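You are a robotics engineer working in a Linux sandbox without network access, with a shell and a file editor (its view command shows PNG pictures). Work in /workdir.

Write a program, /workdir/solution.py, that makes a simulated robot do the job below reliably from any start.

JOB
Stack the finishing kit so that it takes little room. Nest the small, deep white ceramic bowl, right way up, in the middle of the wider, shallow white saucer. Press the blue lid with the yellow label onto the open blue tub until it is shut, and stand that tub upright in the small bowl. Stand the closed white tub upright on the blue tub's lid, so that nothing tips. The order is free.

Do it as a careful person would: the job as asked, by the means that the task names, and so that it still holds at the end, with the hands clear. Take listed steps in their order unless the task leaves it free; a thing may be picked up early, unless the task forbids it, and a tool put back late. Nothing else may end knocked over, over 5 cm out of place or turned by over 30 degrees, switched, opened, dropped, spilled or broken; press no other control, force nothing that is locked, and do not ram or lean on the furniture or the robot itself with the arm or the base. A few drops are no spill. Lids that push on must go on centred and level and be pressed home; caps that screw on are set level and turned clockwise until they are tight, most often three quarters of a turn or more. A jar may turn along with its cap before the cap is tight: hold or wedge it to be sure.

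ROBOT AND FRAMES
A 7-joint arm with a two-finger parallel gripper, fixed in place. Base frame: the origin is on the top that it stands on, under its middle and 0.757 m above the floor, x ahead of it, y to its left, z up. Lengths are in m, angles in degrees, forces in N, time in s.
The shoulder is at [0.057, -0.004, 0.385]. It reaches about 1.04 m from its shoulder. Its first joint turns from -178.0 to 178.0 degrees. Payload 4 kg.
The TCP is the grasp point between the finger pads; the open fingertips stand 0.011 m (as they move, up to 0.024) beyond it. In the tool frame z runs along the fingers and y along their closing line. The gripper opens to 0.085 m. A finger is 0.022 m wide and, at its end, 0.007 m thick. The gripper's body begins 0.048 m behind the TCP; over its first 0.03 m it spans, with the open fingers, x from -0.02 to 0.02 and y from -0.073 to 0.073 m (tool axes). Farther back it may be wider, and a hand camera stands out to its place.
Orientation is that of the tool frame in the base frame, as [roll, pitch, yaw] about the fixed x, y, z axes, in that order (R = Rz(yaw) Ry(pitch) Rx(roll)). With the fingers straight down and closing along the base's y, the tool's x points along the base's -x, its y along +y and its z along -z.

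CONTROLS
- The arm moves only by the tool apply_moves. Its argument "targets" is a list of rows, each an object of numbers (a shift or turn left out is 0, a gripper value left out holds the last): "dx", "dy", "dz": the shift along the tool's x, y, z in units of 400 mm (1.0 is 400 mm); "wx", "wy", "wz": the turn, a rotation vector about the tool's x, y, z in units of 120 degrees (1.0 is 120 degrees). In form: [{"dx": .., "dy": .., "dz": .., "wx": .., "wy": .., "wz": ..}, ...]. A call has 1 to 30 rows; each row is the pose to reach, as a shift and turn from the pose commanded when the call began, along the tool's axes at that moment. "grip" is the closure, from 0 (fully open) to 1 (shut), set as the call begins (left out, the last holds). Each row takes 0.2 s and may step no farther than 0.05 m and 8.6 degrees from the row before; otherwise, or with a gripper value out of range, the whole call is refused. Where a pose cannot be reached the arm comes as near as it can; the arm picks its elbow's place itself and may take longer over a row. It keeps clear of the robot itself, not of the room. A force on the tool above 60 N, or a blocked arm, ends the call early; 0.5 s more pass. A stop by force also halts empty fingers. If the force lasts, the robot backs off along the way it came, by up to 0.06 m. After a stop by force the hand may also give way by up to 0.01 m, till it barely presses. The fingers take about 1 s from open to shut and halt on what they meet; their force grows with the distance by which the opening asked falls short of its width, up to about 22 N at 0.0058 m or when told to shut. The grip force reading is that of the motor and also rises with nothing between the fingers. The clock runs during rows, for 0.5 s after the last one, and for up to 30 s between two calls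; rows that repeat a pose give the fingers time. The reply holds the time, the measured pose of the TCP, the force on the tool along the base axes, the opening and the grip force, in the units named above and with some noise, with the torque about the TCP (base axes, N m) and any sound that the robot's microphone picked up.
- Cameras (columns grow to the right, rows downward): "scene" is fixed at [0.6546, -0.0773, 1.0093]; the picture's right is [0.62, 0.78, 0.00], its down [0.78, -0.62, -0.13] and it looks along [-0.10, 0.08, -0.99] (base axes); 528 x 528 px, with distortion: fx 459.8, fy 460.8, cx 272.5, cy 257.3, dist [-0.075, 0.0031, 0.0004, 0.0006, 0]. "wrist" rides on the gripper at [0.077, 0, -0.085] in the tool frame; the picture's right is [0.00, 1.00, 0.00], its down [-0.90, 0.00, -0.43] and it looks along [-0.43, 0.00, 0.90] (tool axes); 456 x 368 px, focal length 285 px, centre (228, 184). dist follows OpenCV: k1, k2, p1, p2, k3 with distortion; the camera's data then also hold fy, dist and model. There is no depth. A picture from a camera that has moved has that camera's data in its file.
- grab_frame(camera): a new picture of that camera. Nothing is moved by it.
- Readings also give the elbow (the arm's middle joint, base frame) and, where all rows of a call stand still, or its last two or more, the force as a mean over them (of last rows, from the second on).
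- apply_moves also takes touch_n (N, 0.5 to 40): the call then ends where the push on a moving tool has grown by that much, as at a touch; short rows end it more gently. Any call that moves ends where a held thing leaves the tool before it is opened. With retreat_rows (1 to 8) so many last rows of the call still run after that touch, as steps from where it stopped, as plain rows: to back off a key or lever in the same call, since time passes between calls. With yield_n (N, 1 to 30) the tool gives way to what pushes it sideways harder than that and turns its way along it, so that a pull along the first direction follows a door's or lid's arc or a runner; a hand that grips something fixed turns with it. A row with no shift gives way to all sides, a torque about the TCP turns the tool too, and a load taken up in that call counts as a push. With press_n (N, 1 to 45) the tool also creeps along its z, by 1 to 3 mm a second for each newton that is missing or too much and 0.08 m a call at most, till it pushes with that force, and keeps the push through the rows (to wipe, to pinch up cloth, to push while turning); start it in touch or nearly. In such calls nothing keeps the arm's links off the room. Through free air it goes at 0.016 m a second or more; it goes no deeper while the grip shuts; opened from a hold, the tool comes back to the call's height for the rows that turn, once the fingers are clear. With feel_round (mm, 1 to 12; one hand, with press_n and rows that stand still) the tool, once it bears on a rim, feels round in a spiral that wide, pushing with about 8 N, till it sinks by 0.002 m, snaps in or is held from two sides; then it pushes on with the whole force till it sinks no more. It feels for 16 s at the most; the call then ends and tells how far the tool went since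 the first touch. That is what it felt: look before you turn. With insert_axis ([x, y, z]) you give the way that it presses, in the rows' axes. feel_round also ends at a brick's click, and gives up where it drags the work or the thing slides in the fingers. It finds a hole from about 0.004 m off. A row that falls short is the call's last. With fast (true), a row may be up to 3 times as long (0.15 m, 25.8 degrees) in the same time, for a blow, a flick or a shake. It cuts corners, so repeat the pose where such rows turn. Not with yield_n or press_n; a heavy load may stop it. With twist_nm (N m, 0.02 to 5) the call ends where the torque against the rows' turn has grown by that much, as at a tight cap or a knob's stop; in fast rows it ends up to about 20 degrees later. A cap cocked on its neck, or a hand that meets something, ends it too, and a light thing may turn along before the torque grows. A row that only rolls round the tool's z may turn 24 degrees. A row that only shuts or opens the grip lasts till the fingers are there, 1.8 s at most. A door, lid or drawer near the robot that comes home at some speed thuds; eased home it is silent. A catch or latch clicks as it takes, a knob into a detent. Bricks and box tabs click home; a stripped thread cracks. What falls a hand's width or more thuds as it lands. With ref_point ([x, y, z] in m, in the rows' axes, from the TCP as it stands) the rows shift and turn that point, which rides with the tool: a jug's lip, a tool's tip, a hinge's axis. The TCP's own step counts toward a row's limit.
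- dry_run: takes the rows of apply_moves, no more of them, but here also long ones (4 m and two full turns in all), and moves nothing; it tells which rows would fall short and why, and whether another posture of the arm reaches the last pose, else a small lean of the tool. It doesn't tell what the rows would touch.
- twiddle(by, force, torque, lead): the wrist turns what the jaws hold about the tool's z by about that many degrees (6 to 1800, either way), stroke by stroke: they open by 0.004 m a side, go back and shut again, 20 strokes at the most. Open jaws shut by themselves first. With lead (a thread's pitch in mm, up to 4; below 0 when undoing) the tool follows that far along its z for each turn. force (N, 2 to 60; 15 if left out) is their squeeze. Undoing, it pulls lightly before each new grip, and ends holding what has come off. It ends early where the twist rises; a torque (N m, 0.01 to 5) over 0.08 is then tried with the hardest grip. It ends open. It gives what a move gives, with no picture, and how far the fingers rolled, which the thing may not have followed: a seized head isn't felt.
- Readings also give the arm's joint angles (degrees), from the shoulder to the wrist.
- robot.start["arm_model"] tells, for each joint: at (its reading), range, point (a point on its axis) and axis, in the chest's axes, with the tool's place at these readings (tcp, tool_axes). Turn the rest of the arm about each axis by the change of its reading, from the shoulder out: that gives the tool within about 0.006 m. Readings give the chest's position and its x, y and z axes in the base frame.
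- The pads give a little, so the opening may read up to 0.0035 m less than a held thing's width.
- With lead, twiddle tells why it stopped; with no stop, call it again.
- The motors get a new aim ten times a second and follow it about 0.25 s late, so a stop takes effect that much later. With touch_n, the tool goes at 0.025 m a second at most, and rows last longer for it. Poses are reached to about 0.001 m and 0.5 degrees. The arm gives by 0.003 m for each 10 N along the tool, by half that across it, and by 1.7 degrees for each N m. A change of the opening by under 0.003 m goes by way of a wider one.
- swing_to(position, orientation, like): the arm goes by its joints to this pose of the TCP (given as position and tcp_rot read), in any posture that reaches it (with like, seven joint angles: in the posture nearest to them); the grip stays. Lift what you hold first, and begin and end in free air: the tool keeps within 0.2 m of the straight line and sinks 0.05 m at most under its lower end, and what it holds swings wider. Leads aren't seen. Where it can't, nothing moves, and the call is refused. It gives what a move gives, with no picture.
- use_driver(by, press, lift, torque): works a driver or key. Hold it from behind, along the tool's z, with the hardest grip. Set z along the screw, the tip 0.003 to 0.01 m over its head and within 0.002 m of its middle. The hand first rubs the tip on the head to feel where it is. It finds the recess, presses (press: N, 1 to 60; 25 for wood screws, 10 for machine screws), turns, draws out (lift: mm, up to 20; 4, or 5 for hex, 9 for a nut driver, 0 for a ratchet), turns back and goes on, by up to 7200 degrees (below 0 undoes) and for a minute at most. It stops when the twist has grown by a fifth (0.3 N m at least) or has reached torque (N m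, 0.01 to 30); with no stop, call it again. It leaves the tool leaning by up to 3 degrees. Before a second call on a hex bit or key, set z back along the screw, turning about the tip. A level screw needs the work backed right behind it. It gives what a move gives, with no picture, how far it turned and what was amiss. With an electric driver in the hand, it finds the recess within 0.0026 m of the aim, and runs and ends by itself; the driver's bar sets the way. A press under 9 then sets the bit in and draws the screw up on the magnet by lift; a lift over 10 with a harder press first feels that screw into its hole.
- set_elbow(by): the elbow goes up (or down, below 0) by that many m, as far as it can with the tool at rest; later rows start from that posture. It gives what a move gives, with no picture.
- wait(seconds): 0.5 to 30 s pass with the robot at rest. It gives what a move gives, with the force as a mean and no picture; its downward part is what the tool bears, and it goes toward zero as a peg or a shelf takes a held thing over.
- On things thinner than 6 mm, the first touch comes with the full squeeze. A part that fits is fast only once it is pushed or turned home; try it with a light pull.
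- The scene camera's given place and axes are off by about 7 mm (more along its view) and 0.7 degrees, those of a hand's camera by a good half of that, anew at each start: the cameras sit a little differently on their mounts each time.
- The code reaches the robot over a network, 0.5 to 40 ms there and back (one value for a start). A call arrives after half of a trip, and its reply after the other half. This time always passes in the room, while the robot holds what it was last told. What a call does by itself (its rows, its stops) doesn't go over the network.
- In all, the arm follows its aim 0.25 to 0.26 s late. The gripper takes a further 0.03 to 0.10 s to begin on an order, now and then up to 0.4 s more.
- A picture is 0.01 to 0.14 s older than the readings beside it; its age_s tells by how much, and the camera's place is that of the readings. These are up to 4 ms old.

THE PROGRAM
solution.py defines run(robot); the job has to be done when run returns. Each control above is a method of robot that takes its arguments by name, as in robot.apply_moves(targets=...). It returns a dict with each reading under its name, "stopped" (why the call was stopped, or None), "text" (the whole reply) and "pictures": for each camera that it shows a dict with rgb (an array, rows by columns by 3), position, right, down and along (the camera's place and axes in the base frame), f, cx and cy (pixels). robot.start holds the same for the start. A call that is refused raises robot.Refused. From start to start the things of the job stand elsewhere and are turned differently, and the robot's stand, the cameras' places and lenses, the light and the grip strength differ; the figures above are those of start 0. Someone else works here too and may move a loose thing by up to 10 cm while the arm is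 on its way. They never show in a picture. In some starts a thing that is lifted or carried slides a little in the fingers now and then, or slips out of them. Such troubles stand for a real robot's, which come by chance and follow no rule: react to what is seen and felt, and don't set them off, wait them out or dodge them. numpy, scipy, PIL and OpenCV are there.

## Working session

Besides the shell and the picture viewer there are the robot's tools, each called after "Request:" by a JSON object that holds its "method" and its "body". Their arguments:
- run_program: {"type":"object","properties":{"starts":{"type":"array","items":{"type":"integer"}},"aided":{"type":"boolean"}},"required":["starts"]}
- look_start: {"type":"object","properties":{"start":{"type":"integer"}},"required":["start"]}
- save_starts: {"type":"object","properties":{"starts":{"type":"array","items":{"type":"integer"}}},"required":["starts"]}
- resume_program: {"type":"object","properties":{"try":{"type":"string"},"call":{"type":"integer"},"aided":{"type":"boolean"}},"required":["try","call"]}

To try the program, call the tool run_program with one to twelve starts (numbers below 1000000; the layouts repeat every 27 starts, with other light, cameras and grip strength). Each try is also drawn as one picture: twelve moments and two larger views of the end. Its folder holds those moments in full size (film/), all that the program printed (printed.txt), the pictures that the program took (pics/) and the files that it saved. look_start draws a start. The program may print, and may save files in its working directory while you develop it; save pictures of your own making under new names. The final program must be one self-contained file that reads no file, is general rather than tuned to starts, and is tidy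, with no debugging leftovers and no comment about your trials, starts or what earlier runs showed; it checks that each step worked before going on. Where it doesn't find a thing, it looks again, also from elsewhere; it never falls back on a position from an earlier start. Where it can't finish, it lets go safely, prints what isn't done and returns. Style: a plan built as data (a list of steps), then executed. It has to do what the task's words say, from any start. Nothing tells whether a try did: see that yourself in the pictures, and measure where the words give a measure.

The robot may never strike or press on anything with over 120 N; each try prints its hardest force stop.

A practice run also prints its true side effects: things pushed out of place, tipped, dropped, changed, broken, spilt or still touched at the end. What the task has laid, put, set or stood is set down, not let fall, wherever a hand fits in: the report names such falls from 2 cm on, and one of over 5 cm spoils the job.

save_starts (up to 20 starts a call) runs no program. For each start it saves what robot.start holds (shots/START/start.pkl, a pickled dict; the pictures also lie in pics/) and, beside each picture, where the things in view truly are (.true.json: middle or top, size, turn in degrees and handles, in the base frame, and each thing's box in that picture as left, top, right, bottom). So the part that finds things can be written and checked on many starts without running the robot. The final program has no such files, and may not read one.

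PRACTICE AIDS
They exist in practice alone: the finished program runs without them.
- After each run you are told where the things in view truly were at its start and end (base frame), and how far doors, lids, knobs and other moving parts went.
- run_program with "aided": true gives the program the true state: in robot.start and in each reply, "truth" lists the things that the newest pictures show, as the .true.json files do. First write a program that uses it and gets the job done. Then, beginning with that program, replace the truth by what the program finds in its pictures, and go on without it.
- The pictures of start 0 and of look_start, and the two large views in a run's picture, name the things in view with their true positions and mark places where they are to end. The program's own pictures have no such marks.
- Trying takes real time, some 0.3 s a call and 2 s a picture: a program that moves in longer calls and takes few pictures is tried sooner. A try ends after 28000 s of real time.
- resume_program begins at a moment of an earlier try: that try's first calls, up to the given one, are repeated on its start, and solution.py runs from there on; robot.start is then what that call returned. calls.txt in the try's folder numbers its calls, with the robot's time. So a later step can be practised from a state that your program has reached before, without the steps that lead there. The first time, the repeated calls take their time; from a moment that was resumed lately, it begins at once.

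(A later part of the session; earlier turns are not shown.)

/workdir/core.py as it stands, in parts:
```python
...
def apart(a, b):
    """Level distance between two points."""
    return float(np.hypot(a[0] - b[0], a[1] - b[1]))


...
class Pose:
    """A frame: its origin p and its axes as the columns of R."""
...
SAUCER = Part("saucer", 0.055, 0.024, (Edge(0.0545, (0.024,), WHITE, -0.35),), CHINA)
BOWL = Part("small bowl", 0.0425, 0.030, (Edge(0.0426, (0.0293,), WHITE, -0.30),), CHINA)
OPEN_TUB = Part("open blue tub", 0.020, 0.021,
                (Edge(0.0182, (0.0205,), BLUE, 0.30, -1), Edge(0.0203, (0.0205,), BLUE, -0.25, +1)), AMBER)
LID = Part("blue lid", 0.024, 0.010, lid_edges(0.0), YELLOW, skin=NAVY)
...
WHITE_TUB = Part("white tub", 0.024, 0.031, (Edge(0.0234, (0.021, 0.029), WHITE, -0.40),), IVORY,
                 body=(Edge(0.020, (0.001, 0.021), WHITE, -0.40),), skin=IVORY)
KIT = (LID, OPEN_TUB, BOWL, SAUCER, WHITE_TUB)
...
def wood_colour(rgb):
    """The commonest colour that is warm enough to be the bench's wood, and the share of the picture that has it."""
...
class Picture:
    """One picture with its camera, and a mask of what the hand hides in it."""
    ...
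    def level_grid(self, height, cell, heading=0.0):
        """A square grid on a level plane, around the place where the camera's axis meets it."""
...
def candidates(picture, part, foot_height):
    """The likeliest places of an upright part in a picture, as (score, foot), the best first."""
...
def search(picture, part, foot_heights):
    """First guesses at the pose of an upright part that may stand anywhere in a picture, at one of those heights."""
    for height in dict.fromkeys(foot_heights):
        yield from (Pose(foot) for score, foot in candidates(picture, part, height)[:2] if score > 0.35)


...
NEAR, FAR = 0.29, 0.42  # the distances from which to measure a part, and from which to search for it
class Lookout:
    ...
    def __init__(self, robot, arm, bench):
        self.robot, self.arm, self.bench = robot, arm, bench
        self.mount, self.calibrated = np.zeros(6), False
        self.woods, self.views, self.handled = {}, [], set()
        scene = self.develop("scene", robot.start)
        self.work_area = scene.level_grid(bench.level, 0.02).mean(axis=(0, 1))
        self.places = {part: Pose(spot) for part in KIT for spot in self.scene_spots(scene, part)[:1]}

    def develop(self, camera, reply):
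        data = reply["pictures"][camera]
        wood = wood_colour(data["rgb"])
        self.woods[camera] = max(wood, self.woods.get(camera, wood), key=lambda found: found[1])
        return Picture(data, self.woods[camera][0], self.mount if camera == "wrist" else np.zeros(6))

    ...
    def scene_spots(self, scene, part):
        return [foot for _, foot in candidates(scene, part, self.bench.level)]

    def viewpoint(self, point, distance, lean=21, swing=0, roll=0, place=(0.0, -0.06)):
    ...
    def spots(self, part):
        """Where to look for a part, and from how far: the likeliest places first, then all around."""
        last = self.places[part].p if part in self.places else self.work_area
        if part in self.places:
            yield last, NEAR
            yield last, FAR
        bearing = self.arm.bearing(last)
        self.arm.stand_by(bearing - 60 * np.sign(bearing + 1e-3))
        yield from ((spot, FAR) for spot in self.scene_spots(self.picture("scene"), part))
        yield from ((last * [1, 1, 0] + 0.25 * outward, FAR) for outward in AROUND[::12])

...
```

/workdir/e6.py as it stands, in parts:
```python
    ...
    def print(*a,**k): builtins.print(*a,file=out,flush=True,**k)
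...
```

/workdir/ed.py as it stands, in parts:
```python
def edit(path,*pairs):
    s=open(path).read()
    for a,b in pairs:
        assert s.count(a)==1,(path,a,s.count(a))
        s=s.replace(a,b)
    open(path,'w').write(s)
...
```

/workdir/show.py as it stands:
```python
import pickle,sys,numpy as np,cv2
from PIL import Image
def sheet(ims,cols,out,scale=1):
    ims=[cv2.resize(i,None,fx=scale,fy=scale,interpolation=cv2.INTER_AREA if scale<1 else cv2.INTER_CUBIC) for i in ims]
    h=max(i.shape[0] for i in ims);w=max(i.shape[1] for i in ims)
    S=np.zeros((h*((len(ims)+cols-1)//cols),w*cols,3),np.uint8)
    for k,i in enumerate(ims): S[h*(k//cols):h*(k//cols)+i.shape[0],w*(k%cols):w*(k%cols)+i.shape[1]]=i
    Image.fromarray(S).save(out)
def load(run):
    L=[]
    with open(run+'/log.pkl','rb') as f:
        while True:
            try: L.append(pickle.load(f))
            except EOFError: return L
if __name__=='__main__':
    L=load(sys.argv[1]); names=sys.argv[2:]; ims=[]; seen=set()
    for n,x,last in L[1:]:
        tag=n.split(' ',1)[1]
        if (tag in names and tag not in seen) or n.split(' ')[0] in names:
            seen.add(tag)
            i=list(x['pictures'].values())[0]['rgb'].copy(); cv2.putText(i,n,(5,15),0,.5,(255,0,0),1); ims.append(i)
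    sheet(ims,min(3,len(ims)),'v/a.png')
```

```bash
cd /workdir && cat > t34.py <<'E'
import pickle,json,glob,numpy as np,sys
from core import *
N={BOWL:'dip dish',SAUCER:'trinket dish',OPEN_TUB:'flux tub',LID:'flux tub lid',WHITE_TUB:'wax tub lid'}
T={}
S=sorted(int(s.split('/')[1]) for s in glob.glob('shots/*'))
for s in S:
    for t in json.load(open(f'shots/{s}/pics/000_scene.true.json'))['things']:
        T.setdefault(s%27,{}).setdefault(t['name'],t['centre'])
G={p:[] for p in KIT};B={p:[] for p in KIT}
for s in S:
    st=pickle.load(open(f'shots/{s}/start.pkl','rb')); d=st['pictures']['scene']
    pic=Picture(d,wood_colour(d['rgb'])[0]); wa=pic.level_grid(0,.02).mean(axis=(0,1))
    for p in KIT:
        c=candidates(pic,p,0); t=T[s%27].get(N[p])
        if t is None: print(s,p.name,[(round(a,2),b[:2].round(2).tolist(),round(apart(b,wa),2)) for a,b in c]); continue
        for a,b in c: (G if apart(b,t)<.04 else B)[p].append((a,apart(b,wa)))
for p in KIT:
    g,b=np.array(G[p]),np.array(B[p]).reshape(-1,2)
    print(p.name,len(g),'true',np.sort(g[:,0])[:5].round(2),'false',b[np.argsort(-b[:,0])][:6].round(2).tolist())
E
OMP_NUM_THREADS=1 python3 t34.py
```

```text
2 white tub [(1.0, [0.8, 0.08], 0.37), (0.69, [0.22, -0.19], 0.61), (0.64, [0.46, 0.21], 0.14)]
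7 white tub [(0.92, [0.8, 0.09], 0.27), (0.6, [0.03, 0.37], 0.55), (0.59, [-0.1, -0.37], 0.89)]
15 white tub [(0.98, [0.54, -0.56], 0.34), (0.59, [0.4, -0.23], 0.21), (0.56, [0.13, -0.57], 0.59)]
26 white tub [(1.0, [0.81, 0.07], 0.37), (0.64, [0.47, 0.2], 0.15), (0.59, [-0.02, 0.38], 0.57)]
29 white tub [(1.0, [0.8, 0.08], 0.31), (0.63, [0.46, 0.21], 0.18), (0.54, [0.51, -0.21], 0.54)]
34 white tub [(0.99, [0.79, 0.08], 0.27), (0.65, [0.5, -0.21], 0.54), (0.61, [0.45, 0.22], 0.22)]
42 white tub [(0.96, [0.53, -0.56], 0.33), (0.58, [0.05, -0.61], 0.57), (0.56, [0.12, -0.56], 0.48)]
53 white tub [(0.94, [0.81, 0.08], 0.28), (0.55, [0.46, 0.22], 0.15), (0.54, [0.55, 0.07], 0.21)]
56 white tub [(0.92, [0.81, 0.07], 0.24), (0.56, [0.51, -0.23], 0.53), (0.56, [0.46, 0.21], 0.24)]
61 white tub [(1.0, [0.81, 0.09], 0.37), (0.62, [0.47, 0.22], 0.14), (0.58, [-0.15, 0.43], 0.69)]
69 white tub [(1.0, [0.55, -0.58], 0.4), (0.63, [0.33, 0.46], 0.68), (0.59, [0.41, -0.25], 0.14)]
80 white tub [(1.0, [0.8, 0.07], 0.37), (0.66, [-0.09, 0.42], 0.62), (0.59, [0.47, 0.21], 0.13)]
83 white tub [(1.0, [0.8, 0.09], 0.29), (0.62, [0.47, 0.22], 0.17), (0.55, [0.55, 0.08], 0.24)]
88 white tub [(0.98, [0.79, 0.07], 0.37), (0.62, [0.45, 0.2], 0.23), (0.6, [0.61, 0.05], 0.34)]
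96 white tub [(0.96, [0.55, -0.56], 0.25), (0.6, [-0.06, -0.52], 0.63), (0.57, [0.4, -0.04], 0.31)]
blue lid 100 true [0.6  0.62 0.64 0.69 0.71] false [[0.35, 0.7], [0.35, 0.94], [0.33, 0.98], [0.29, 0.74], [0.29, 0.21], [0.28, 0.21]]
open blue tub 100 true [0.21 0.27 0.3  0.33 0.36] false [[0.78, 0.82], [0.51, 0.93], [0.5, 0.57], [0.49, 0.55], [0.48, 0.76], [0.47, 0.81]]
small bowl 100 true [0.65 0.92 0.96 0.96 0.97] false [[0.82, 0.69], [0.76, 0.73], [0.74, 0.77], [0.72, 0.73], [0.72, 0.54], [0.71, 0.62]]
saucer 101 true [0.82 0.87 0.96 0.96 0.97] false [[0.89, 0.5], [0.89, 0.59], [0.88, 0.61], [0.84, 0.61], [0.78, 0.64], [0.76, 0.52]]
white tub 86 true [0.78 0.88 0.89 0.91 0.93] false [[0.75, 0.74], [0.74, 0.83], [0.73, 0.75], [0.72, 0.65], [0.71, 0.72], [0.71, 0.67]]
```

```bash
cd /workdir && python3 - <<'E'
from ed import *
edit('src/d_0_lookout.py',
("""        self.woods, self.views, self.handled = {}, [], set()
        scene = self.develop("scene", robot.start)
        self.work_area = scene.level_grid(bench.level, 0.02).mean(axis=(0, 1))
        self.places = {part: Pose(spot) for part in KIT for spot in self.scene_spots(scene, part)[:1]}
""",
"""        self.woods, self.views, self.places, self.handled = {}, [], {}, set()
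        scene = self.develop("scene", robot.start)
        self.work_area = scene.level_grid(bench.level, 0.02).mean(axis=(0, 1))
        self.hints = {part: self.scene_spots(scene, part)[:1] for part in KIT}
"""),
("""        return [foot for _, foot in candidates(scene, part, self.bench.level)]
""",
"""        \"\"\"Where the scene camera may be showing a part, with a bias toward the work area, at which it is aimed.\"\"\"
        found = candidates(scene, part, self.bench.level)
        return [foot for _, foot in sorted(found, key=lambda one: 0.6 * apart(one[1], self.work_area) - one[0])]
"""),
("""        \"\"\"Where to look for a part, and from how far: the likeliest places first, then all around.\"\"\"
        last = self.places[part].p if part in self.places else self.work_area
        if part in self.places:
            yield last, NEAR
            yield last, FAR
""",
"""        \"\"\"Where to look for a part, the likeliest places first; only where it has been seen does the hand come near.\"\"\"
        if part in self.places:
            last = self.places[part].p
            yield last, NEAR
        else:
            last = self.work_area
            yield from ((spot, FAR) for spot in self.hints[part])
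        yield last, FAR
"""))
E
sh mk.sh; awk 'length>120' core.py; cat rep.sh; grep -n "places" src/d_1_handler.py src/d_2_plan.py | head -50
```

```text
for r in "$@"; do echo "== $r"; grep -E "MOUNT|RIGHT|STRESS|GRIP|PRINT|LOWER|Trace|Error|move errors|CARRY|held" runs/$r/out.txt | sed 's/np.float64//g; s/   # //; s/(\(0\.[0-9][0-9][0-9]\)[0-9]*)/\1/; s/\.[0-9],/,/g' | cut -c1-${W:-130}; done
src/d_1_handler.py:72:        discs = [(part.middle(pose), part.radius + 0.010) for part, pose in self.lookout.places.items()]
src/d_1_handler.py:88:        was, picture = self.lookout.places[part], self.lookout.picture()
src/d_1_handler.py:97:        arm, places = self.arm, self.lookout.places
src/d_1_handler.py:100:            return stance(part, places[part], heading) @ Pose(above * UP) @ tool
src/d_1_handler.py:109:        axis = stance(part, places[part], heading).R[:, 2]
src/d_1_handler.py:125:        origin = self.lookout.places[part]
src/d_1_handler.py:153:            target = self.lookout.places[step.onto].p
src/d_1_handler.py:183:        """Carries a step out, from the places at which its two parts were last seen."""
src/d_1_handler.py:184:        places = self.lookout.places
src/d_1_handler.py:185:        seat = Pose(places[step.onto].p + step.seat * UP)
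src/d_1_handler.py:186:        self.pick(step.part, step.grip, *self.choose_grip(step, places[step.part], seat))
src/d_1_handler.py:191:        bench, places = self.bench, self.lookout.places
src/d_1_handler.py:192:        middle = np.r_[part.middle(places[part])[:2], bench.level]
src/d_1_handler.py:196:            crowded = any(apart(spot, places[other].p) < other.radius + 0.05 for other in places if other is not part)
src/d_1_handler.py:203:        lying, body = self.lookout.places[part], hand_points(grip.wide)
src/d_1_handler.py:220:        lying = self.lookout.places[part]
src/d_1_handler.py:238:        self.lookout.places[load.part] = Pose((self.arm.pose @ load.now).p)
src/d_1_handler.py:254:            self.lookout.places[load.part] = Pose([*(arm.pose @ load.now).p[:2], self.bench.level])
src/d_2_plan.py:48:        self.lookout.places[step.part] = Pose([*pose.p[:2], self.bench.level + step.height])
src/d_2_plan.py:51:        around = step.within in self.lookout.places and self.lookout.find_again(self.lookout.views, step.within)
src/d_2_plan.py:56:        step, places = self.pending[0], self.lookout.places
src/d_2_plan.py:60:                places[step.makes] = Pose(places.pop(step.part).p - step.height * UP)
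src/d_2_plan.py:62:        pose = places[step.part]
src/d_2_plan.py:66:        covered = (step.onto in places and pose.p[2] > self.bench.level + 0.003
src/d_2_plan.py:67:                   and apart(pose.p, places[step.onto].p) < step.part.radius + step.onto.radius)
```

Request:
{"method": "run_program", "body": {"starts": [220,38,69,71,72,75,80,93], "aided": true}}

```text
start 220: the program ran to its end; ended at 366 s after 235 calls; force stops 0; side effects: none; picture: runs/024_start220/film.png
truly, at the start (base frame, m): dip dish middle [1.029, -0.002, 0.015], turned 118.0 degrees; trinket dish middle [0.687, -0.095, 0.012], turned -13.0 degrees; flux tub middle [0.702, 0.233, 0.011], turned -5.0 degrees; flux tub lid middle [0.77, 0.17, 0.005], turned 0.0 degrees; wax tub lid middle [0.48, 0.0, 0.026], turned 0.0 degrees
truly, at the end (base frame, m): dip dish middle [0.687, -0.096, 0.023], turned 124.0 degrees; trinket dish middle [0.687, -0.095, 0.012], turned -13.0 degrees; wax tub lid middle [0.687, -0.097, 0.067], turned -9.0 degrees; guitar pick middle [0.621, 0.188, 0.004], turned 40.0 degrees
truly, parts that move: tailpiece slides from -3 (shut) to 3 (open) mm: 0 at the start, 0 to 0 on the way, 0 at the end; guitar volume knob turns from 0 (shut) to 300 (open) degrees: 300 at the start, 300 to 300 on the way, 300 at the end; guitar bass-cut knob turns from 0 (shut) to 300 (open) degrees: 0 at the start, 0 to 0 on the way, 0 at the end

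start 38: the program ran to its end; ended at 412 s after 267 calls; force stops 0; side effects: none; picture: runs/024_start38/film.png
truly, at the start (base frame, m): dip dish middle [0.975, 0.016, 0.015], turned 178.0 degrees; trinket dish middle [0.512, -0.029, 0.012], turned 129.0 degrees; flux tub middle [0.618, 0.238, 0.011], turned -84.0 degrees; flux tub lid middle [0.67, 0.17, 0.005], turned 0.0 degrees; wax tub lid middle [0.38, 0.0, 0.026], turned 0.0 degrees; guitar pick middle [0.521, 0.188, 0.004], turned 40.0 degrees; brown flux dauber middle [0.835, 0.165, 0.035], turned 0.0 degrees
truly, at the end (base frame, m): dip dish middle [0.514, -0.03, 0.023], turned -171.0 degrees; trinket dish middle [0.512, -0.029, 0.012], turned 129.0 degrees; flux tub lid middle [0.514, -0.029, 0.036], turned 11.0 degrees; wax tub lid middle [0.515, -0.029, 0.067], turned 56.0 degrees; guitar pick middle [0.521, 0.188, 0.004], turned 40.0 degrees
truly, parts that move: tailpiece slides from -3 (shut) to 3 (open) mm: 0 at the start, 0 to 0 on the way, 0 at the end; amplifier gain knob turns from 0 (shut) to 270 (open) degrees: 135 at the start, 135 to 135 on the way, 135 at the end; guitar volume knob turns from 0 (shut) to 300 (open) degrees: 300 at the start, 300 to 300 on the way, 300 at the end
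Trying again: a move ended early (stopped in row 7: the held thing left the tool; the commanded pose is now the measured one).

start 69: the program ran to its end; ended at 364 s after 232 calls; force stops 0; side effects: none; picture: runs/024_start69/film.png
truly, at the start (base frame, m): dip dish middle [0.865, -0.127, 0.012], turned 26.0 degrees; trinket dish middle [0.757, -0.309, 0.009], turned -63.0 degrees; flux tub middle [0.614, -0.009, 0.008], turned 135.0 degrees; wax tub middle [0.551, -0.58, 0.011], turned 45.0 degrees; flux tub lid middle [0.636, -0.255, 0.002], turned 45.0 degrees; guitar pick middle [0.518, -0.347, 0.001], turned 85.0 degrees; rosewood offcut middle [0.544, -0.134, 0.001], turned 41.0 degrees; guitar jack plug middle [0.305, -0.156, 0.007], turned 45.0 degrees; microfibre cloth middle [0.445, -0.011, 0.0]; bass tailpiece stud middle [0.177, -0.392, 0.076], turned to -0.0 degrees (shut -720.0, open 720.0); wiring jig middle [0.7, -0.078, 0.015], turned 53.0 degrees; brown flux dauber middle [0.757, -0.142, 0.032], turned 45.0 degrees; tailpiece middle [0.15, -0.359, 0.073], slid to 0.0 (shut -0.003, open 0.003); amplifier volume knob middle [0.359, 0.153, 0.196], turned to 135.0 degrees (shut 0.0, open 270.0); treble tailpiece stud middle [0.122, -0.327, 0.076], turned to -0.0 degrees (shut -720.0, open 720.0); guitar volume knob middle [0.111, -0.286, 0.075], turned to 300.0 degrees (shut 0.0, open 300.0)
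truly, at the end (base frame, m): dip dish middle [0.757, -0.309, 0.02], turned 20.0 degrees; trinket dish middle [0.757, -0.309, 0.009], turned -63.0 degrees; flux tub lid middle [0.758, -0.31, 0.033], turned 85.0 degrees; wax tub lid middle [0.758, -0.309, 0.064], turned 1.0 degrees; brown flux dauber middle [0.757, -0.142, 0.032], turned 45.0 degrees; guitar pick middle [0.518, -0.347, 0.001], turned 85.0 degrees; wiring jig middle [0.7, -0.078, 0.015], turned 53.0 degrees; rosewood offcut middle [0.544, -0.134, 0.001], turned 41.0 degrees
truly, parts that move: bass tailpiece stud turns from -720 (shut) to 720 (open) degrees: -0 at the start, -0 to -0 on the way, -0 at the end; tailpiece slides from -3 (shut) to 3 (open) mm: 0 at the start, 0 to 0 on the way, 0 at the end; amplifier volume knob turns from 0 (shut) to 270 (open) degrees: 135 at the start, 135 to 135 on the way, 135 at the end; treble tailpiece stud turns from -720 (shut) to 720 (open) degrees: -0 at the start, -0 to -0 on the way, -0 at the end; guitar volume knob turns from 0 (shut) to 300 (open) degrees: 300 at the start, 300 to 300 on the way, 300 at the end; soldering heat knob turns from 0 (shut) to 270 (open) degrees: 0 at the start, 0 to 0 on the way, 0 at the end; soldering power switch turns from -18 (shut) to 18 (open) degrees: -18 at the start, -18 to -18 on the way, -18 at the end

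start 71: the program ran to its end; ended at 385 s after 254 calls; force stops 0; side effects: none; picture: runs/024_start71/film.png
truly, at the start (base frame, m): dip dish middle [0.862, -0.036, 0.015], turned 55.0 degrees; trinket dish middle [0.674, -0.018, 0.012], turned -111.0 degrees; flux tub middle [0.837, 0.237, 0.011], turned -33.0 degrees; flux tub lid middle [0.77, 0.17, 0.005], turned 0.0 degrees; bass tailpiece stud middle [0.348, 0.398, 0.079], turned to -0.0 degrees (shut -720.0, open 720.0); tailpiece middle [0.352, 0.44, 0.076], slid to 0.0 (shut -0.003, open 0.003); treble tailpiece stud middle [0.355, 0.482, 0.079], turned to -0.0 degrees (shut -720.0, open 720.0); guitar volume knob middle [0.376, 0.52, 0.078], turned to 300.0 degrees (shut 0.0, open 300.0); guitar tone knob middle [0.353, 0.565, 0.074], turned to 300.0 degrees (shut 0.0, open 300.0); electric guitar middle [0.008, 0.467, 0.047], turned -5.0 degrees; guitar bass-cut knob middle [0.413, 0.559, 0.071], turned to 0.0 degrees (shut 0.0, open 300.0); guitar strap middle [0.248, 0.309, 0.009]; notched straightedge middle [0.212, 0.279, 0.004], turned -15.0 degrees; guitar jack plug middle [0.605, 0.474, 0.01], turned 0.0 degrees; capo middle [0.093, 0.277, 0.011], turned -15.0 degrees; capo lever middle [0.092, 0.273, 0.01], turned to -0.0 degrees (shut 0.0, open 25.0)
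truly, at the end (base frame, m): dip dish middle [0.675, -0.017, 0.023], turned 49.0 degrees; trinket dish middle [0.674, -0.018, 0.012], turned -111.0 degrees; flux tub lid middle [0.676, -0.017, 0.036], turned -26.0 degrees; wax tub lid middle [0.678, -0.017, 0.067], turned -41.0 degrees; guitar pick middle [0.621, 0.188, 0.004], turned 40.0 degrees; brown flux dauber middle [0.935, 0.165, 0.035], turned 0.0 degrees
truly, parts that move: bass tailpiece stud turns from -720 (shut) to 720 (open) degrees: -0 at the start, -0 to -0 on the way, -0 at the end; tailpiece slides from -3 (shut) to 3 (open) mm: 0 at the start, 0 to 0 on the way, 0 at the end; treble tailpiece stud turns from -720 (shut) to 720 (open) degrees: -0 at the start, -0 to -0 on the way, -0 at the end; guitar volume knob turns from 0 (shut) to 300 (open) degrees: 300 at the start, 300 to 300 on the way, 300 at the end; guitar tone knob turns from 0 (shut) to 300 (open) degrees: 300 at the start, 300 to 300 on the way, 300 at the end; guitar bass-cut knob turns from 0 (shut) to 300 (open) degrees: 0 at the start, 0 to 0 on the way, 0 at the end; capo lever turns from 0 (shut) to 25 (open) degrees: -0 at the start, -0 to -0 on the way, -0 at the end; amplifier gain knob turns from 0 (shut) to 270 (open) degrees: 135 at the start, 135 to 135 on the way, 135 at the end
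Trying again: the small bowl is not where it was.

start 72: the program ran to its end; ended at 626 s after 401 calls; force stops 0; side effects: none; picture: runs/024_start72/film.png
truly, at the start (base frame, m): dip dish middle [0.738, 0.722, 0.015], turned 2.0 degrees; trinket dish middle [0.518, 0.58, 0.012], turned -137.0 degrees; flux tub middle [0.401, 0.725, 0.011], turned 10.0 degrees; wax tub middle [0.304, 0.304, 0.014], turned 45.0 degrees; flux tub lid middle [0.389, 0.629, 0.005], turned 45.0 degrees; wax tub lid middle [0.304, 0.304, 0.026], turned 45.0 degrees; guitar pick middle [0.271, 0.537, 0.004], turned 85.0 degrees
truly, at the end (base frame, m): dip dish middle [0.515, 0.581, 0.023], turned -11.0 degrees; trinket dish middle [0.517, 0.581, 0.012], turned -136.0 degrees; flux tub lid middle [0.516, 0.582, 0.036], turned 36.0 degrees; wax tub lid middle [0.515, 0.582, 0.067], turned -14.0 degrees; brown flux dauber middle [0.509, 0.742, 0.035], turned 45.0 degrees; guitar pick middle [0.271, 0.537, 0.004], turned 85.0 degrees; wiring jig middle [0.453, 0.806, 0.018], turned 53.0 degrees; rosewood offcut middle [0.297, 0.749, 0.004], turned 41.0 degrees
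truly, parts that move: bass tailpiece stud turns from -720 (shut) to 720 (open) degrees: -0 at the start, -0 to -0 on the way, -0 at the end; tailpiece slides from -3 (shut) to 3 (open) mm: 0 at the start, 0 to 0 on the way, 0 at the end
Trying again: the saucer is not where it was.
Trying again: the saucer is not where it was.
Trying again: the saucer is not where it was.
Trying again: the saucer is not where it was.

start 75: the program ran to its end; ended at 351 s after 227 calls; force stops 0; side effects: none; picture: runs/024_start75/film.png
truly, at the start (base frame, m): dip dish middle [0.871, -0.109, 0.015], turned -23.0 degrees; trinket dish middle [0.694, -0.008, 0.012], turned -92.0 degrees; flux tub middle [0.838, 0.163, 0.011], turned -107.0 degrees; wax tub middle [0.48, 0.0, 0.014], turned 0.0 degrees; flux tub lid middle [0.77, 0.17, 0.005], turned 0.0 degrees; wax tub lid middle [0.48, 0.0, 0.026], turned 0.0 degrees; tailpiece middle [0.352, 0.44, 0.076], slid to 0.0 (shut -0.003, open 0.003); guitar strap middle [0.248, 0.309, 0.009]; guitar pick middle [0.621, 0.188, 0.004], turned 40.0 degrees; notched straightedge middle [0.212, 0.279, 0.004], turned -15.0 degrees; electric guitar middle [0.008, 0.467, 0.047], turned -5.0 degrees; capo lever middle [0.092, 0.273, 0.01], turned to -0.0 degrees (shut 0.0, open 25.0); guitar bass-cut knob middle [0.413, 0.559, 0.071], turned to 0.0 degrees (shut 0.0, open 300.0); guitar jack plug middle [0.605, 0.474, 0.01], turned 0.0 degrees; capo middle [0.093, 0.277, 0.011], turned -15.0 degrees
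truly, at the end (base frame, m): dip dish middle [0.695, -0.009, 0.023], turned -43.0 degrees; trinket dish middle [0.694, -0.008, 0.012], turned -92.0 degrees; wax tub lid middle [0.697, -0.008, 0.067], turned 0.0 degrees; guitar pick middle [0.621, 0.188, 0.004], turned 40.0 degrees; brown flux dauber middle [0.935, 0.165, 0.035], turned 0.0 degrees
truly, parts that move: tailpiece slides from -3 (shut) to 3 (open) mm: 0 at the start, 0 to 0 on the way, 0 at the end; capo lever turns from 0 (shut) to 25 (open) degrees: -0 at the start, -0 to -0 on the way, -0 at the end; guitar bass-cut knob turns from 0 (shut) to 300 (open) degrees: 0 at the start, 0 to 0 on the way, 0 at the end

start 80: the program ran to its end; ended at 364 s after 237 calls; force stops 0; side effects: none; picture: runs/024_start80/film.png
truly, at the start (base frame, m): dip dish middle [0.78, 0.531, 0.012], turned 76.0 degrees; trinket dish middle [0.851, 0.276, 0.009], turned 141.0 degrees; flux tub middle [0.429, 0.538, 0.008], turned -56.0 degrees; wax tub middle [0.8, 0.08, 0.011], turned 90.0 degrees; flux tub lid middle [0.63, 0.37, 0.002], turned 90.0 degrees; bass tailpiece stud middle [0.402, -0.052, 0.076], turned to -0.0 degrees (shut -720.0, open 720.0); tailpiece middle [0.36, -0.048, 0.073], slid to 0.0 (shut -0.003, open 0.003); guitar jack plug middle [0.326, 0.205, 0.007], turned 90.0 degrees; guitar pick middle [0.612, 0.221, 0.001], turned 130.0 degrees; treble tailpiece stud middle [0.318, -0.045, 0.076], turned to -0.0 degrees (shut -720.0, open 720.0); guitar volume knob middle [0.28, -0.024, 0.075], turned to 300.0 degrees (shut 0.0, open 300.0); guitar bass-cut knob middle [0.241, 0.013, 0.068], turned to 0.0 degrees (shut 0.0, open 300.0); rosewood offcut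 middle [0.48, 0.39, 0.001], turned 86.0 degrees; guitar tone knob middle [0.235, -0.047, 0.071], turned to 300.0 degrees (shut 0.0, open 300.0); electric guitar middle [0.333, -0.392, 0.044], turned 85.0 degrees; guitar strap middle [0.491, -0.152, 0.006]
truly, at the end (base frame, m): dip dish middle [0.851, 0.276, 0.02], turned 80.0 degrees; trinket dish middle [0.851, 0.276, 0.009], turned 141.0 degrees; wax tub lid middle [0.851, 0.278, 0.064], turned 32.0 degrees; guitar pick middle [0.612, 0.221, 0.001], turned 130.0 degrees; brown flux dauber middle [0.635, 0.535, 0.032], turned 90.0 degrees
truly, parts that move: bass tailpiece stud turns from -720 (shut) to 720 (open) degrees: -0 at the start, -0 to -0 on the way, -0 at the end; tailpiece slides from -3 (shut) to 3 (open) mm: 0 at the start, 0 to 0 on the way, 0 at the end; treble tailpiece stud turns from -720 (shut) to 720 (open) degrees: -0 at the start, -0 to -0 on the way, -0 at the end; guitar volume knob turns from 0 (shut) to 300 (open) degrees: 300 at the start, 300 to 300 on the way, 300 at the end; guitar bass-cut knob turns from 0 (shut) to 300 (open) degrees: 0 at the start, 0 to 0 on the way, 0 at the end; guitar tone knob turns from 0 (shut) to 300 (open) degrees: 300 at the start, 300 to 300 on the way, 300 at the end; amplifier gain knob turns from 0 (shut) to 270 (open) degrees: 135 at the start, 135 to 135 on the way, 135 at the end; amplifier volume knob turns from 0 (shut) to 270 (open) degrees: 135 at the start, 135 to 135 on the way, 135 at the end

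start 93: the program ran to its end; ended at 361 s after 233 calls; force stops 0; side effects: none; picture: runs/024_start93/film.png
truly, at the start (base frame, m): dip dish middle [1.028, -0.021, 0.015], turned -164.0 degrees; trinket dish middle [0.593, 0.08, 0.012], turned -129.0 degrees; flux tub middle [0.79, 0.181, 0.011], turned -177.0 degrees; wax tub middle [0.43, 0.0, 0.014], turned 0.0 degrees; flux tub lid middle [0.72, 0.17, 0.005], turned 0.0 degrees; guitar pick middle [0.571, 0.188, 0.004], turned 40.0 degrees; wax tub lid middle [0.43, 0.0, 0.026], turned 0.0 degrees; bass tailpiece stud middle [0.298, 0.398, 0.079], turned to -0.0 degrees (shut -720.0, open 720.0); rosewood offcut middle [0.74, 0.32, 0.004], turned -4.0 degrees; tailpiece middle [0.302, 0.44, 0.076], slid to 0.0 (shut -0.003, open 0.003); guitar jack plug middle [0.555, 0.474, 0.01], turned 0.0 degrees; treble tailpiece stud middle [0.305, 0.482, 0.079], turned to -0.0 degrees (shut -720.0, open 720.0); guitar strap middle [0.198, 0.309, 0.009]; brown flux dauber middle [0.885, 0.165, 0.035], turned 0.0 degrees; guitar volume knob middle [0.326, 0.52, 0.078], turned to 300.0 degrees (shut 0.0, open 300.0)
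truly, at the end (base frame, m): dip dish middle [0.594, 0.08, 0.023], turned -169.0 degrees; trinket dish middle [0.593, 0.08, 0.012], turned -129.0 degrees; wax tub lid middle [0.593, 0.08, 0.067], turned 19.0 degrees; guitar pick middle [0.571, 0.188, 0.004], turned 40.0 degrees; rosewood offcut middle [0.74, 0.32, 0.004], turned -4.0 degrees; brown flux dauber middle [0.885, 0.165, 0.035], turned 0.0 degrees
truly, parts that move: bass tailpiece stud turns from -720 (shut) to 720 (open) degrees: -0 at the start, -0 to -0 on the way, -0 at the end; tailpiece slides from -3 (shut) to 3 (open) mm: 0 at the start, 0 to 0 on the way, 0 at the end; treble tailpiece stud turns from -720 (shut) to 720 (open) degrees: -0 at the start, -0 to -0 on the way, -0 at the end; guitar volume knob turns from 0 (shut) to 300 (open) degrees: 300 at the start, 300 to 300 on the way, 300 at the end
```

```bash
cd /workdir && grep -nE "saucer|bowl|PRINT|CARRY|held|LOWER|DONE" runs/024_start72/out.txt | sed 's/np.float64//g; s/   # //' | cut -c1-170 | head -90
```

```text
11:51 locate recognise small bowl [735.6, 722.0, 0.9] tilt 1.1 err [-2.2, 0.1, 0.9] tt 0 [(1.0, 1.0)]
12:57 locate recognise small bowl [735.9, 721.9, -0.1] tilt 1.6 err [-1.7, 0.0, -0.1] tt 0 [(1.0, 1.0), (1.0, 1.0)]
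13:57 DONE? nest the small bowl in the saucer False
14:63 locate recognise saucer [516.2, 580.3, -1.2] tilt 0.3 err [-1.8, 0.3, -1.2] tt 0 [(1.0, 1.0), (1.0, 1.0)]
15:69 locate recognise saucer [516.2, 580.4, 0.5] tilt 0.6 err [-1.8, 0.3, 0.5] tt 0 [(1.0, 1.0), (1.0, 1.0)]
16:69 GRIP small bowl lean 66 swing 10 [[0.58, 56.88], [0.03, 51.84]]
17:74 relook find_again small bowl [735.9, 721.4, 0.0] tilt 0.0 err [-2.1, -0.6, 0.0] tt 0 [(1.0, 1.0), (0.88, 0.72), (0.88, 0.72)]
18:76 relook find_again small bowl [736.2, 721.3, 0.0] tilt 0.0 err [-1.8, -0.7, 0.0] tt 0 [(1.0, 0.56)]
19:78 relook find_again small bowl [736.4, 721.4, 0.0] tilt 0.0 err [-1.6, -0.6, 0.0] tt 0 [(0.94, 0.69)]
20:80 relook find_again small bowl [736.6, 721.4, 0.0] tilt 0.0 err [1.6, 0.4, -1.0] tt 3 [(0.81, 0.58), (0.81, 0.6)]
21:88 CARRY z [66.6, 55.2, 55.1, 53.5, 55.3, 53.4, 55.1, 62.1, 80.5, 81.3, 84.7] bend 138.0
22:89 w peek small bowl [482.4, 540.7, 47.5] tilt 1.1 err [0.6, 0.6, -0.5] tt 3 [(0.91, 0.6), (0.81, 0.58), (0.81, 0.58), (0.77, 0.6), (0.7, 0.56), (0.14, 0.51), (0.08, 0
23:89 peek find_again saucer NONE [(1.0, 0.32), (1.0, 0.32)]
24:89 held [-1.0, -1.0, 0.5] turned [ 2.1 -1.  -0. ] err [1.4, 0.1, -1.2] tt 3
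25:89 PRINT Trying again: the saucer is not where it was.
26:95 CARRY z [85.6, 82.4, 81.3, 74.6, 56.1, 56.3, 57.4, 55.3, 54.3, 55.5, 61.3] bend -138.5
27:106 locate recognise small bowl [734.2, 723.1, -0.7] tilt 1.6 err [-1.3, 0.2, -0.7] tt 0 [(1.0, 1.0)]
28:106 DONE? nest the small bowl in the saucer False
29:112 locate recognise saucer [516.3, 580.4, 0.3] tilt 0.4 err [-1.8, 0.3, 0.3] tt 0 [(1.0, 1.0), (1.0, 1.0)]
30:112 GRIP small bowl lean 66 swing 10 [[0.51, 56.99], [0.03, 51.84]]
31:117 relook find_again small bowl [734.2, 722.4, 0.0] tilt 0.0 err [-1.8, -0.6, 0.0] tt 0 [(1.0, 1.0), (0.85, 0.72), (0.85, 0.72)]
32:119 relook find_again small bowl [734.2, 722.4, 0.0] tilt 0.0 err [-1.8, -0.6, 0.0] tt 0 [(0.97, 0.51)]
33:121 relook find_again small bowl [734.9, 722.3, 0.0] tilt 0.0 err [-1.1, -0.7, 0.0] tt 0 [(0.9, 0.68), (0.9, 0.68)]
34:123 relook find_again small bowl [735.2, 721.8, 0.0] tilt 0.0 err [1.2, -0.2, -1.0] tt 3 [(0.79, 0.6), (0.79, 0.6), (0.26, 0.79)]
35:131 CARRY z [66.8, 53.8, 52.9, 53.8, 54.1, 56.2, 57.8, 66.6, 81.1, 79.9, 86.3] bend 137.6
36:132 w peek small bowl [483.6, 540.9, 48.1] tilt 1.8 err [1.1, -0.0, 0.1] tt 2 [(0.91, 0.6), (0.77, 0.6), (0.76, 0.58), (0.75, 0.61), (0.08, 0.54), (0.14, 0.5), (0.11, 
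37:132 peek find_again saucer NONE [(1.0, 0.32), (1.0, 0.32)]
38:132 held [-1.0, -0.9, 1.0] turned [ 1.8 -0.7 -0. ] err [1.7, -0.7, -0.8] tt 2
39:132 PRINT Trying again: the saucer is not where it was.
40:138 CARRY z [87.1, 83.7, 82.4, 75.1, 58.9, 57.8, 56.4, 54.7, 53.8, 53.3, 68.2] bend -137.5
41:149 locate recognise small bowl [733.5, 723.7, -1.2] tilt 1.5 err [-1.1, 0.7, -1.2] tt 0 [(1.0, 1.0)]
42:149 DONE? nest the small bowl in the saucer False
43:155 locate recognise saucer [516.4, 580.3, -0.2] tilt 0.5 err [-1.6, 0.2, -0.2] tt 0 [(1.0, 1.0), (1.0, 1.0)]
44:155 GRIP small bowl lean 66 swing -10 [[0.47, 37.05], [0.03, 51.83]]
45:160 relook find_again small bowl [733.7, 723.5, 0.0] tilt 0.0 err [-1.3, 0.5, 0.0] tt 0 [(1.0, 1.0), (0.8, 0.71), (0.8, 0.71)]
46:162 relook find_again small bowl [733.4, 722.6, 0.0] tilt 0.0 err [-1.6, -0.4, 0.0] tt 0 [(0.92, 0.54)]
47:164 relook find_again small bowl [733.5, 723.4, 0.0] tilt 0.0 err [-1.5, 0.4, 0.0] tt 0 [(0.88, 0.67), (0.85, 0.67), (0.22, 1.0)]
48:166 relook find_again small bowl [732.5, 725.4, 0.0] tilt 0.0 err [-1.5, 2.4, -1.0] tt 2 [(0.91, 0.65)]
49:173 CARRY z [55.6, 52.5, 52.1, 52.0, 51.2, 51.7, 51.7, 72.5, 80.8, 81.9, 85.9] bend 133.7
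50:174 w peek small bowl [484.7, 540.5, 47.0] tilt 2.1 err [-2.5, 3.0, -2.0] tt 2 [(0.84, 0.62), (0.93, 0.62)]
51:174 peek find_again saucer NONE [(1.0, 0.32), (1.0, 0.32)]
52:174 held [-0.5, 0.1, 1.1] turned [-0.2 -1.1 -0. ] err [-2.1, 2.6, -1.3] tt 2
53:174 PRINT Trying again: the saucer is not where it was.
54:179 CARRY z [86.4, 83.6, 81.9, 79.6, 53.3, 53.2, 52.7, 53.1, 53.3, 53.7, 57.8] bend -133.5
55:190 locate recognise small bowl [732.0, 722.6, 1.2] tilt 1.7 err [-1.6, -0.2, 1.2] tt 0 [(1.0, 1.0)]
56:190 DONE? nest the small bowl in the saucer False
57:196 locate recognise saucer [516.3, 580.3, 0.6] tilt 0.4 err [-1.7, 0.2, 0.6] tt 0 [(1.0, 1.0), (1.0, 1.0)]
58:196 GRIP small bowl lean 66 swing 10 [[0.33, 57.07], [0.03, 51.83]]
59:201 relook find_again small bowl [732.5, 722.2, 0.0] tilt 0.0 err [-1.5, -0.8, 0.0] tt 0 [(1.0, 1.0), (0.85, 0.74), (0.85, 0.74)]
60:203 relook find_again small bowl [732.4, 722.6, 0.0] tilt 0.0 err [-1.6, -0.4, 0.0] tt 0 [(1.0, 0.57)]
61:205 relook find_again small bowl [732.6, 722.2, 0.0] tilt 0.0 err [-1.4, -0.8, 0.0] tt 0 [(0.9, 0.69), (0.9, 0.69)]
62:207 relook find_again small bowl [732.5, 721.8, 0.0] tilt 0.0 err [1.5, -0.2, -1.0] tt 3 [(0.82, 0.61), (0.8, 0.62), (0.25, 0.79)]
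63:214 CARRY z [55.5, 54.7, 53.5, 54.9, 56.5, 55.0, 56.5, 66.3, 79.7, 78.3, 85.7] bend 136.1
64:215 w peek small bowl [484.5, 540.2, 49.4] tilt 1.6 err [0.9, 0.2, -0.6] tt 2 [(0.89, 0.62), (0.77, 0.61), (0.77, 0.61), (0.77, 0.61), (0.14, 0.51), (0.11, 0.51), (0.1
65:215 peek find_again saucer NONE [(1.0, 0.31), (1.0, 0.31)]
66:215 held [-1.0, -1.1, 1.1] turned [ 1.9 -0.9 -0. ] err [1.5, -0.4, -1.4] tt 2
67:215 PRINT Trying again: the saucer is not where it was.
68:221 CARRY z [86.6, 81.7, 81.3, 74.6, 57.6, 56.5, 57.9, 56.7, 54.3, 55.5, 58.1] bend -136.1
69:232 locate recognise small bowl [730.1, 722.9, 0.7] tilt 1.7 err [-1.5, -0.1, 0.7] tt 0 [(1.0, 1.0)]
70:232 DONE? nest the small bowl in the saucer False
71:238 locate recognise saucer [516.4, 580.3, -0.7] tilt 0.1 err [-1.6, 0.2, -0.7] tt 0 [(1.0, 1.0), (1.0, 1.0)]
72:238 GRIP small bowl lean 66 swing 10 [[0.14, 57.16], [0.03, 51.83]]
73:243 relook find_again small bowl [730.2, 722.4, 0.0] tilt 0.0 err [-1.8, -0.6, 0.0] tt 0 [(1.0, 1.0), (0.85, 0.72), (0.85, 0.72)]
74:245 relook find_again small bowl [730.6, 722.3, 0.0] tilt 0.0 err [-1.4, -0.7, 0.0] tt 0 [(1.0, 0.54)]
75:247 relook find_again small bowl [730.9, 722.5, 0.0] tilt 0.0 err [-1.1, -0.5, 0.0] tt 0 [(0.92, 0.68)]
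76:249 relook find_again small bowl [731.2, 722.0, 0.0] tilt 0.0 err [1.2, -0.0, -1.0] tt 2 [(0.8, 0.61), (0.8, 0.61)]
77:256 CARRY z [52.4, 52.5, 52.5, 52.1, 54.7, 54.9, 56.5, 64.0, 80.2, 79.2, 84.7] bend 135.3
78:257 w peek small bowl [484.6, 540.3, 47.7] tilt 1.9 err [1.1, 0.4, -0.3] tt 1 [(0.91, 0.61), (0.8, 0.61), (0.78, 0.62), (0.8, 0.61), (0.08, 0.53), (0.11, 0.51), (0.11,
79:257 peek find_again saucer [516.4, 579.7, 0.0] tilt 0.0 err [-1.6, -0.3, 0.0] tt 0 [(1.0, 0.33)]
80:257 held [-0.5, -0.5, 0.7] turned [ 1.4 -0.7 -0. ] err [1.4, -0.2, -1.1] tt 1
81:259 LOWER True ((0.04517850484258962), 2) off seat [-0.0, 0.3, 0.1] snap False
82:270 locate recognise small bowl [513.5, 582.0, 6.9] tilt 0.4 err [-1.6, 0.9, -1.1] tt 0 [(1.0, 1.0)]
83:270 is_done find_again saucer [515.6, 581.1, 0.0] tilt 0.0 err [-1.4, 0.1, 0.0] tt 0 [(1.0, 1.0), (1.0, 1.0)]
84:270 DONE? nest the small bowl in the saucer True
86:276 DONE? press the lid onto the blue tub False
94:299 CARRY z [39.3, 41.7, 57.7] bend 0.0
97:300 held [-0.1, 0.0, 0.7] turned [0.2 0.1 0. ] err [-1.5, 0.2, 0.0] tt 0
98:302 LOWER True ((0.01954342619815095), 2) off seat [0.3, 0.8, -0.3] snap False
99:303 LOWER True (0.027, 18, 0.001) off seat [1.1, 3.8, -1.6] snap True
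101:312 DONE? press the lid onto the blue tub True
103:318 DONE? stand the blue tub in the bowl False
104:324 locate recognise small bowl [513.5, 582.0, 8.1] tilt 0.1 err [-1.5, 0.9, 0.1] tt 0 [(1.0, 1.0), (1.0, 1.0)]
105:324 is_done find_again saucer [515.7, 581.0, 0.0] tilt 0.0 err [-1.3, 0.0, 0.0] tt 0 [(1.0, 1.0), (1.0, 1.0)]
106:324 DONE? nest the small bowl in the saucer True
112:339 CARRY z [71.3, 60.9, 54.3, 53.8, 53.8, 68.3, 88.8, 93.1] bend -91.1
114:340 peek find_again small bowl [513.8, 581.8, 8.0] tilt 0.0 err [-1.2, 0.8, 0.0] tt 0 [(1.0, 0.83)]
115:340 held [-0.4, -0.2, 0.6] turned [-0.2 -0.2  0. ] err [-1.1, 0.6, -1.3] tt 0
116:342 LOWER True ((0.043183933283245164), 2) off seat [0.7, 1.0, -0.7] snap True
118:351 is_done find_again small bowl [513.6, 582.0, 8.0] tilt 0.0 err [-1.4, 1.0, 0.0] tt 0 [(0.98, 1.0), (1.0, 1.0)]
119:351 DONE? stand the blue tub in the bowl True
```

```bash
cd /workdir && for r in 220 38 69 71 75 80 93; do echo == $r; grep -E "CARRY|PRINT|GRIP" runs/024_start$r/out.txt | sed 's/np.float64//g; s/   # //; s/\.[0-9],/,/g' | cut -c1-120; done
```

```text
== 220
67 GRIP small bowl lean 54 swing -10 [[0.08, -10.07], [0.04, -8.51]]
86 CARRY z [60, 56, 57, 59, 57, 58, 59, 56, 55, 63, 89, 91, 89, 91.1] bend -119.3
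121 GRIP blue lid lean 3 swing 0 [[0, 13.56], [0, 20.07]]
132 CARRY z [40, 39, 45, 45, 61.0] bend 54.7
137 CARRY z [68, 67, 61.3] bend 0.0
162 GRIP shut blue tub lean 0 swing 0 [[0, 20.02], [0, -8.67]]
176 CARRY z [62, 58, 58, 57, 56, 56, 53, 52, 52, 64, 88, 90.6] bend -98.8
209 GRIP white tub lean 0 swing 0 [[0, 0.13], [0, -8.71]]
223 CARRY z [54, 54, 54, 54, 66, 91, 96.1] bend -0.0
== 38
70 GRIP small bowl lean 36 swing -10 [[0.07, -8.9], [0.16, 6.52]]
90 CARRY z [71, 70, 61, 61, 59, 57, 58, 58, 57, 57, 57, 71, 83, 84, 86, 92, 93, 93.5] bend 0.0
121 GRIP blue lid lean 0 swing -30 [[0, -14.28], [0, 23.25]]
134 CARRY z [43, 45, 45, 49, 56.2] bend 48.9
140 CARRY z [69, 69, 59.0] bend 0.0
166 GRIP shut blue tub lean 12 swing -20 [[0.32, 3.23], [0, -3.57]]
178 PRINT Trying again: a move ended early (stopped in row 7: the held thing left the tool; the commanded pose is now th
193 GRIP shut blue tub lean 0 swing 0 [[0, 23.03], [0, -3.57]]
211 CARRY z [67, 59, 59, 63, 65, 65, 59, 57, 70, 90, 93.5] bend -91.7
243 GRIP white tub lean 0 swing -60 [[0.62, -59.73], [0, -3.5]]
255 CARRY z [68, 63, 58, 78, 93, 98.7] bend 37.1
== 69
68 GRIP small bowl lean 15 swing -10 [[0, -18.95], [0.03, -23.86]]
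80 CARRY z [77, 73, 69, 73, 78, 78, 79, 79.0] bend 0.0
111 GRIP blue lid lean 3 swing 0 [[0.05, -23.79], [0, -0.88]]
125 CARRY z [43, 44, 38, 44, 46, 49, 59, 59, 57.7] bend 0.0
152 GRIP shut blue tub lean 12 swing -30 [[0.46, -30.85], [0, -23.88]]
167 CARRY z [60, 61, 67, 70, 63, 61, 50, 50, 67, 87, 89.3] bend -44.1
197 GRIP white tub lean 36 swing 70 [[4.17, 20.32], [0, -23.91]]
214 CARRY z [81, 82, 71, 60, 62, 61, 61, 61, 60, 67, 87, 93.3] bend 100.4
== 71
69 GRIP small bowl lean 15 swing 10 [[0.07, 7.39], [0.04, -1.72]]
76 PRINT Trying again: the small bowl is not where it was.
97 GRIP small bowl lean 6 swing 10 [[0.07, 8.32], [0.04, -1.72]]
110 CARRY z [62, 79, 86, 87, 84, 90, 86.1] bend 54.5
141 GRIP blue lid lean 18 swing 10 [[0, 23.41], [0, 16.91]]
152 CARRY z [43, 47, 58.3] bend 0.0
179 GRIP shut blue tub lean 18 swing 0 [[0, 16.89], [0, -1.62]]
197 CARRY z [62, 58, 56, 55, 61, 61, 60, 67, 60, 80, 91, 94.5] bend -99.0
228 GRIP white tub lean 0 swing 40 [[0, 39.93], [0, -1.62]]
242 CARRY z [76, 69, 57, 59, 89, 100.9] bend -64.4
== 75
68 GRIP small bowl lean 9 swing 30 [[0.28, 22.31], [0.04, -0.79]]
81 CARRY z [61, 62, 63, 82, 92, 85, 90, 92, 87.7] bend 35.4
111 GRIP blue lid lean 15 swing 0 [[0, 13.4], [0, 11.78]]
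122 CARRY z [38, 53.1] bend -2.8
127 CARRY z [61, 61, 59.4] bend 0.0
153 GRIP shut blue tub lean 18 swing 10 [[0.28, 21.77], [0, -0.87]]
169 CARRY z [58, 55, 55, 54, 56, 58, 72, 87, 94, 94.6] bend -78.2
201 GRIP white tub lean 0 swing 0 [[0, -0.12], [0, -0.78]]
215 CARRY z [60, 63, 61, 61, 84, 100.5] bend -0.0
== 80
70 GRIP small bowl lean 30 swing -20 [[0.17, 16.36], [0.03, 19.17]]
86 CARRY z [76, 70, 68, 68, 61, 61, 61, 78, 83, 81.0] bend -81.5
118 GRIP blue lid lean 0 swing 0 [[0, 32.94], [0, 55.54]]
131 CARRY z [35, 35, 35, 48, 50, 50, 50, 47, 49, 57.2] bend 0.0
160 GRIP shut blue tub lean 21 swing -20 [[0, 35.51], [0.07, 19.18]]
180 CARRY z [72, 72, 72, 78, 79, 71, 58, 52, 51, 51, 52, 52, 51, 61, 87, 88.7] bend -0.0
210 GRIP white tub lean 30 swing 70 [[3.39, 76.08], [0, 19.28]]
225 CARRY z [83, 79, 79, 62, 56, 77, 93.8] bend 82.0
== 93
70 GRIP small bowl lean 54 swing 10 [[0.08, 8.7], [0.05, 8.43]]
88 CARRY z [61, 61, 58, 54, 55, 54, 54, 54, 55, 55, 55, 75, 78, 81, 82, 86, 87.7] bend 0.0
120 GRIP blue lid lean 9 swing 0 [[0.13, 14.34], [0, 13.84]]
131 CARRY z [43, 60.3] bend -0.0
157 GRIP shut blue tub lean 9 swing 0 [[0, 13.83], [0, 8.45]]
175 CARRY z [63, 55, 53, 55, 58, 58, 59, 82, 91, 91.8] bend -123.1
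206 GRIP white tub lean 0 swing -10 [[0, -10.14], [0, 8.44]]
220 CARRY z [59, 62, 62, 66, 91.2] bend 57.8
```

```bash
cd /workdir && python3 show.py runs/024_start72 89 257 && python3 - <<'E'
import re,glob,numpy as np
R={}
for f in sorted(glob.glob('runs/0[12][0-9]*/out.txt')):
    lean=None
    for l in open(f):
        l=l.replace('np.float64','')
        m=re.search(r'GRIP (.*) lean (\d+)',l)
        if m: lean=int(m[2])
        m=re.search(r'peek find_again (saucer|small bowl|open blue tub|shut blue tub).*?\[\((\d\.\d+), (\d\.\d+)\)',l)
        if m and f>='runs/017': R.setdefault(m[1],[]).append((float(m[3]),float(m[2]),lean,f[5:-8]))
for k,v in R.items(): print(k,len(v),sorted(v)[:14])
E
```

```text
open blue tub 38 [(1.0, 0.88, 0, '018_start115'), (1.0, 0.89, 0, '019_start163'), (1.0, 0.9, 0, '019_start170'), (1.0, 0.9, 15, '024_start72'), (1.0, 0.91, 0, '019_start163'), (1.0, 0.91, 0, '019_start170'), (1.0, 0.91, 6, '018_start142'), (1.0, 0.92, 0, '019_start170'), (1.0, 0.92, 0, '019_start170'), (1.0, 0.92, 18, '019_start186'), (1.0, 0.92, 18, '019_start186'), (1.0, 0.93, 3, '024_start69'), (1.0, 0.93, 6, '018_start142'), (1.0, 0.93, 15, '019_start184')]
small bowl 25 [(0.71, 0.96, 0, '019_start182'), (0.75, 1.0, 0, '024_start220'), (0.76, 0.96, 0, '019_start170'), (0.81, 1.0, 0, '019_start168'), (0.81, 1.0, 27, '019_start163'), (0.81, 1.0, 27, '019_start176'), (0.81, 1.0, 30, '018_start115'), (0.82, 1.0, 21, '024_start80'), (0.82, 1.0, 30, '018_start142'), (0.83, 0.88, 15, '019_start184'), (0.83, 0.98, 18, '019_start186'), (0.83, 1.0, 0, '019_start172'), (0.83, 1.0, 18, '018_start153'), (0.83, 1.0, 18, '024_start71')]
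shut blue tub 25 [(0.68, 1.0, 51, '019_start163'), (0.87, 0.95, 36, '024_start69'), (0.95, 0.99, 27, '018_start153'), (0.96, 1.0, 30, '018_start115'), (1.0, 0.9, 0, '024_start38'), (1.0, 0.9, 0, '024_start71'), (1.0, 0.94, 0, '019_start178'), (1.0, 0.98, 0, '018_start147'), (1.0, 0.98, 0, '019_start167'), (1.0, 0.99, 0, '019_start172'), (1.0, 0.99, 0, '019_start175'), (1.0, 0.99, 0, '019_start184'), (1.0, 0.99, 0, '024_start75'), (1.0, 0.99, 30, '024_start80')]
saucer 28 [(0.31, 1.0, 66, '024_start72'), (0.32, 1.0, 66, '024_start72'), (0.32, 1.0, 66, '024_start72'), (0.32, 1.0, 66, '024_start72'), (0.33, 1.0, 66, '024_start72'), (0.43, 0.9, 54, '018_start139'), (0.46, 0.91, 54, '024_start220'), (0.47, 1.0, 54, '024_start93'), (0.51, 0.89, 0, '019_start186'), (0.54, 1.0, 3, '018_start153'), (0.54, 1.0, 3, '019_start184'), (0.57, 0.98, 0, '018_start147'), (0.57, 1.0, 39, '019_start167'), (0.58, 0.98, 36, '024_start38')]
```

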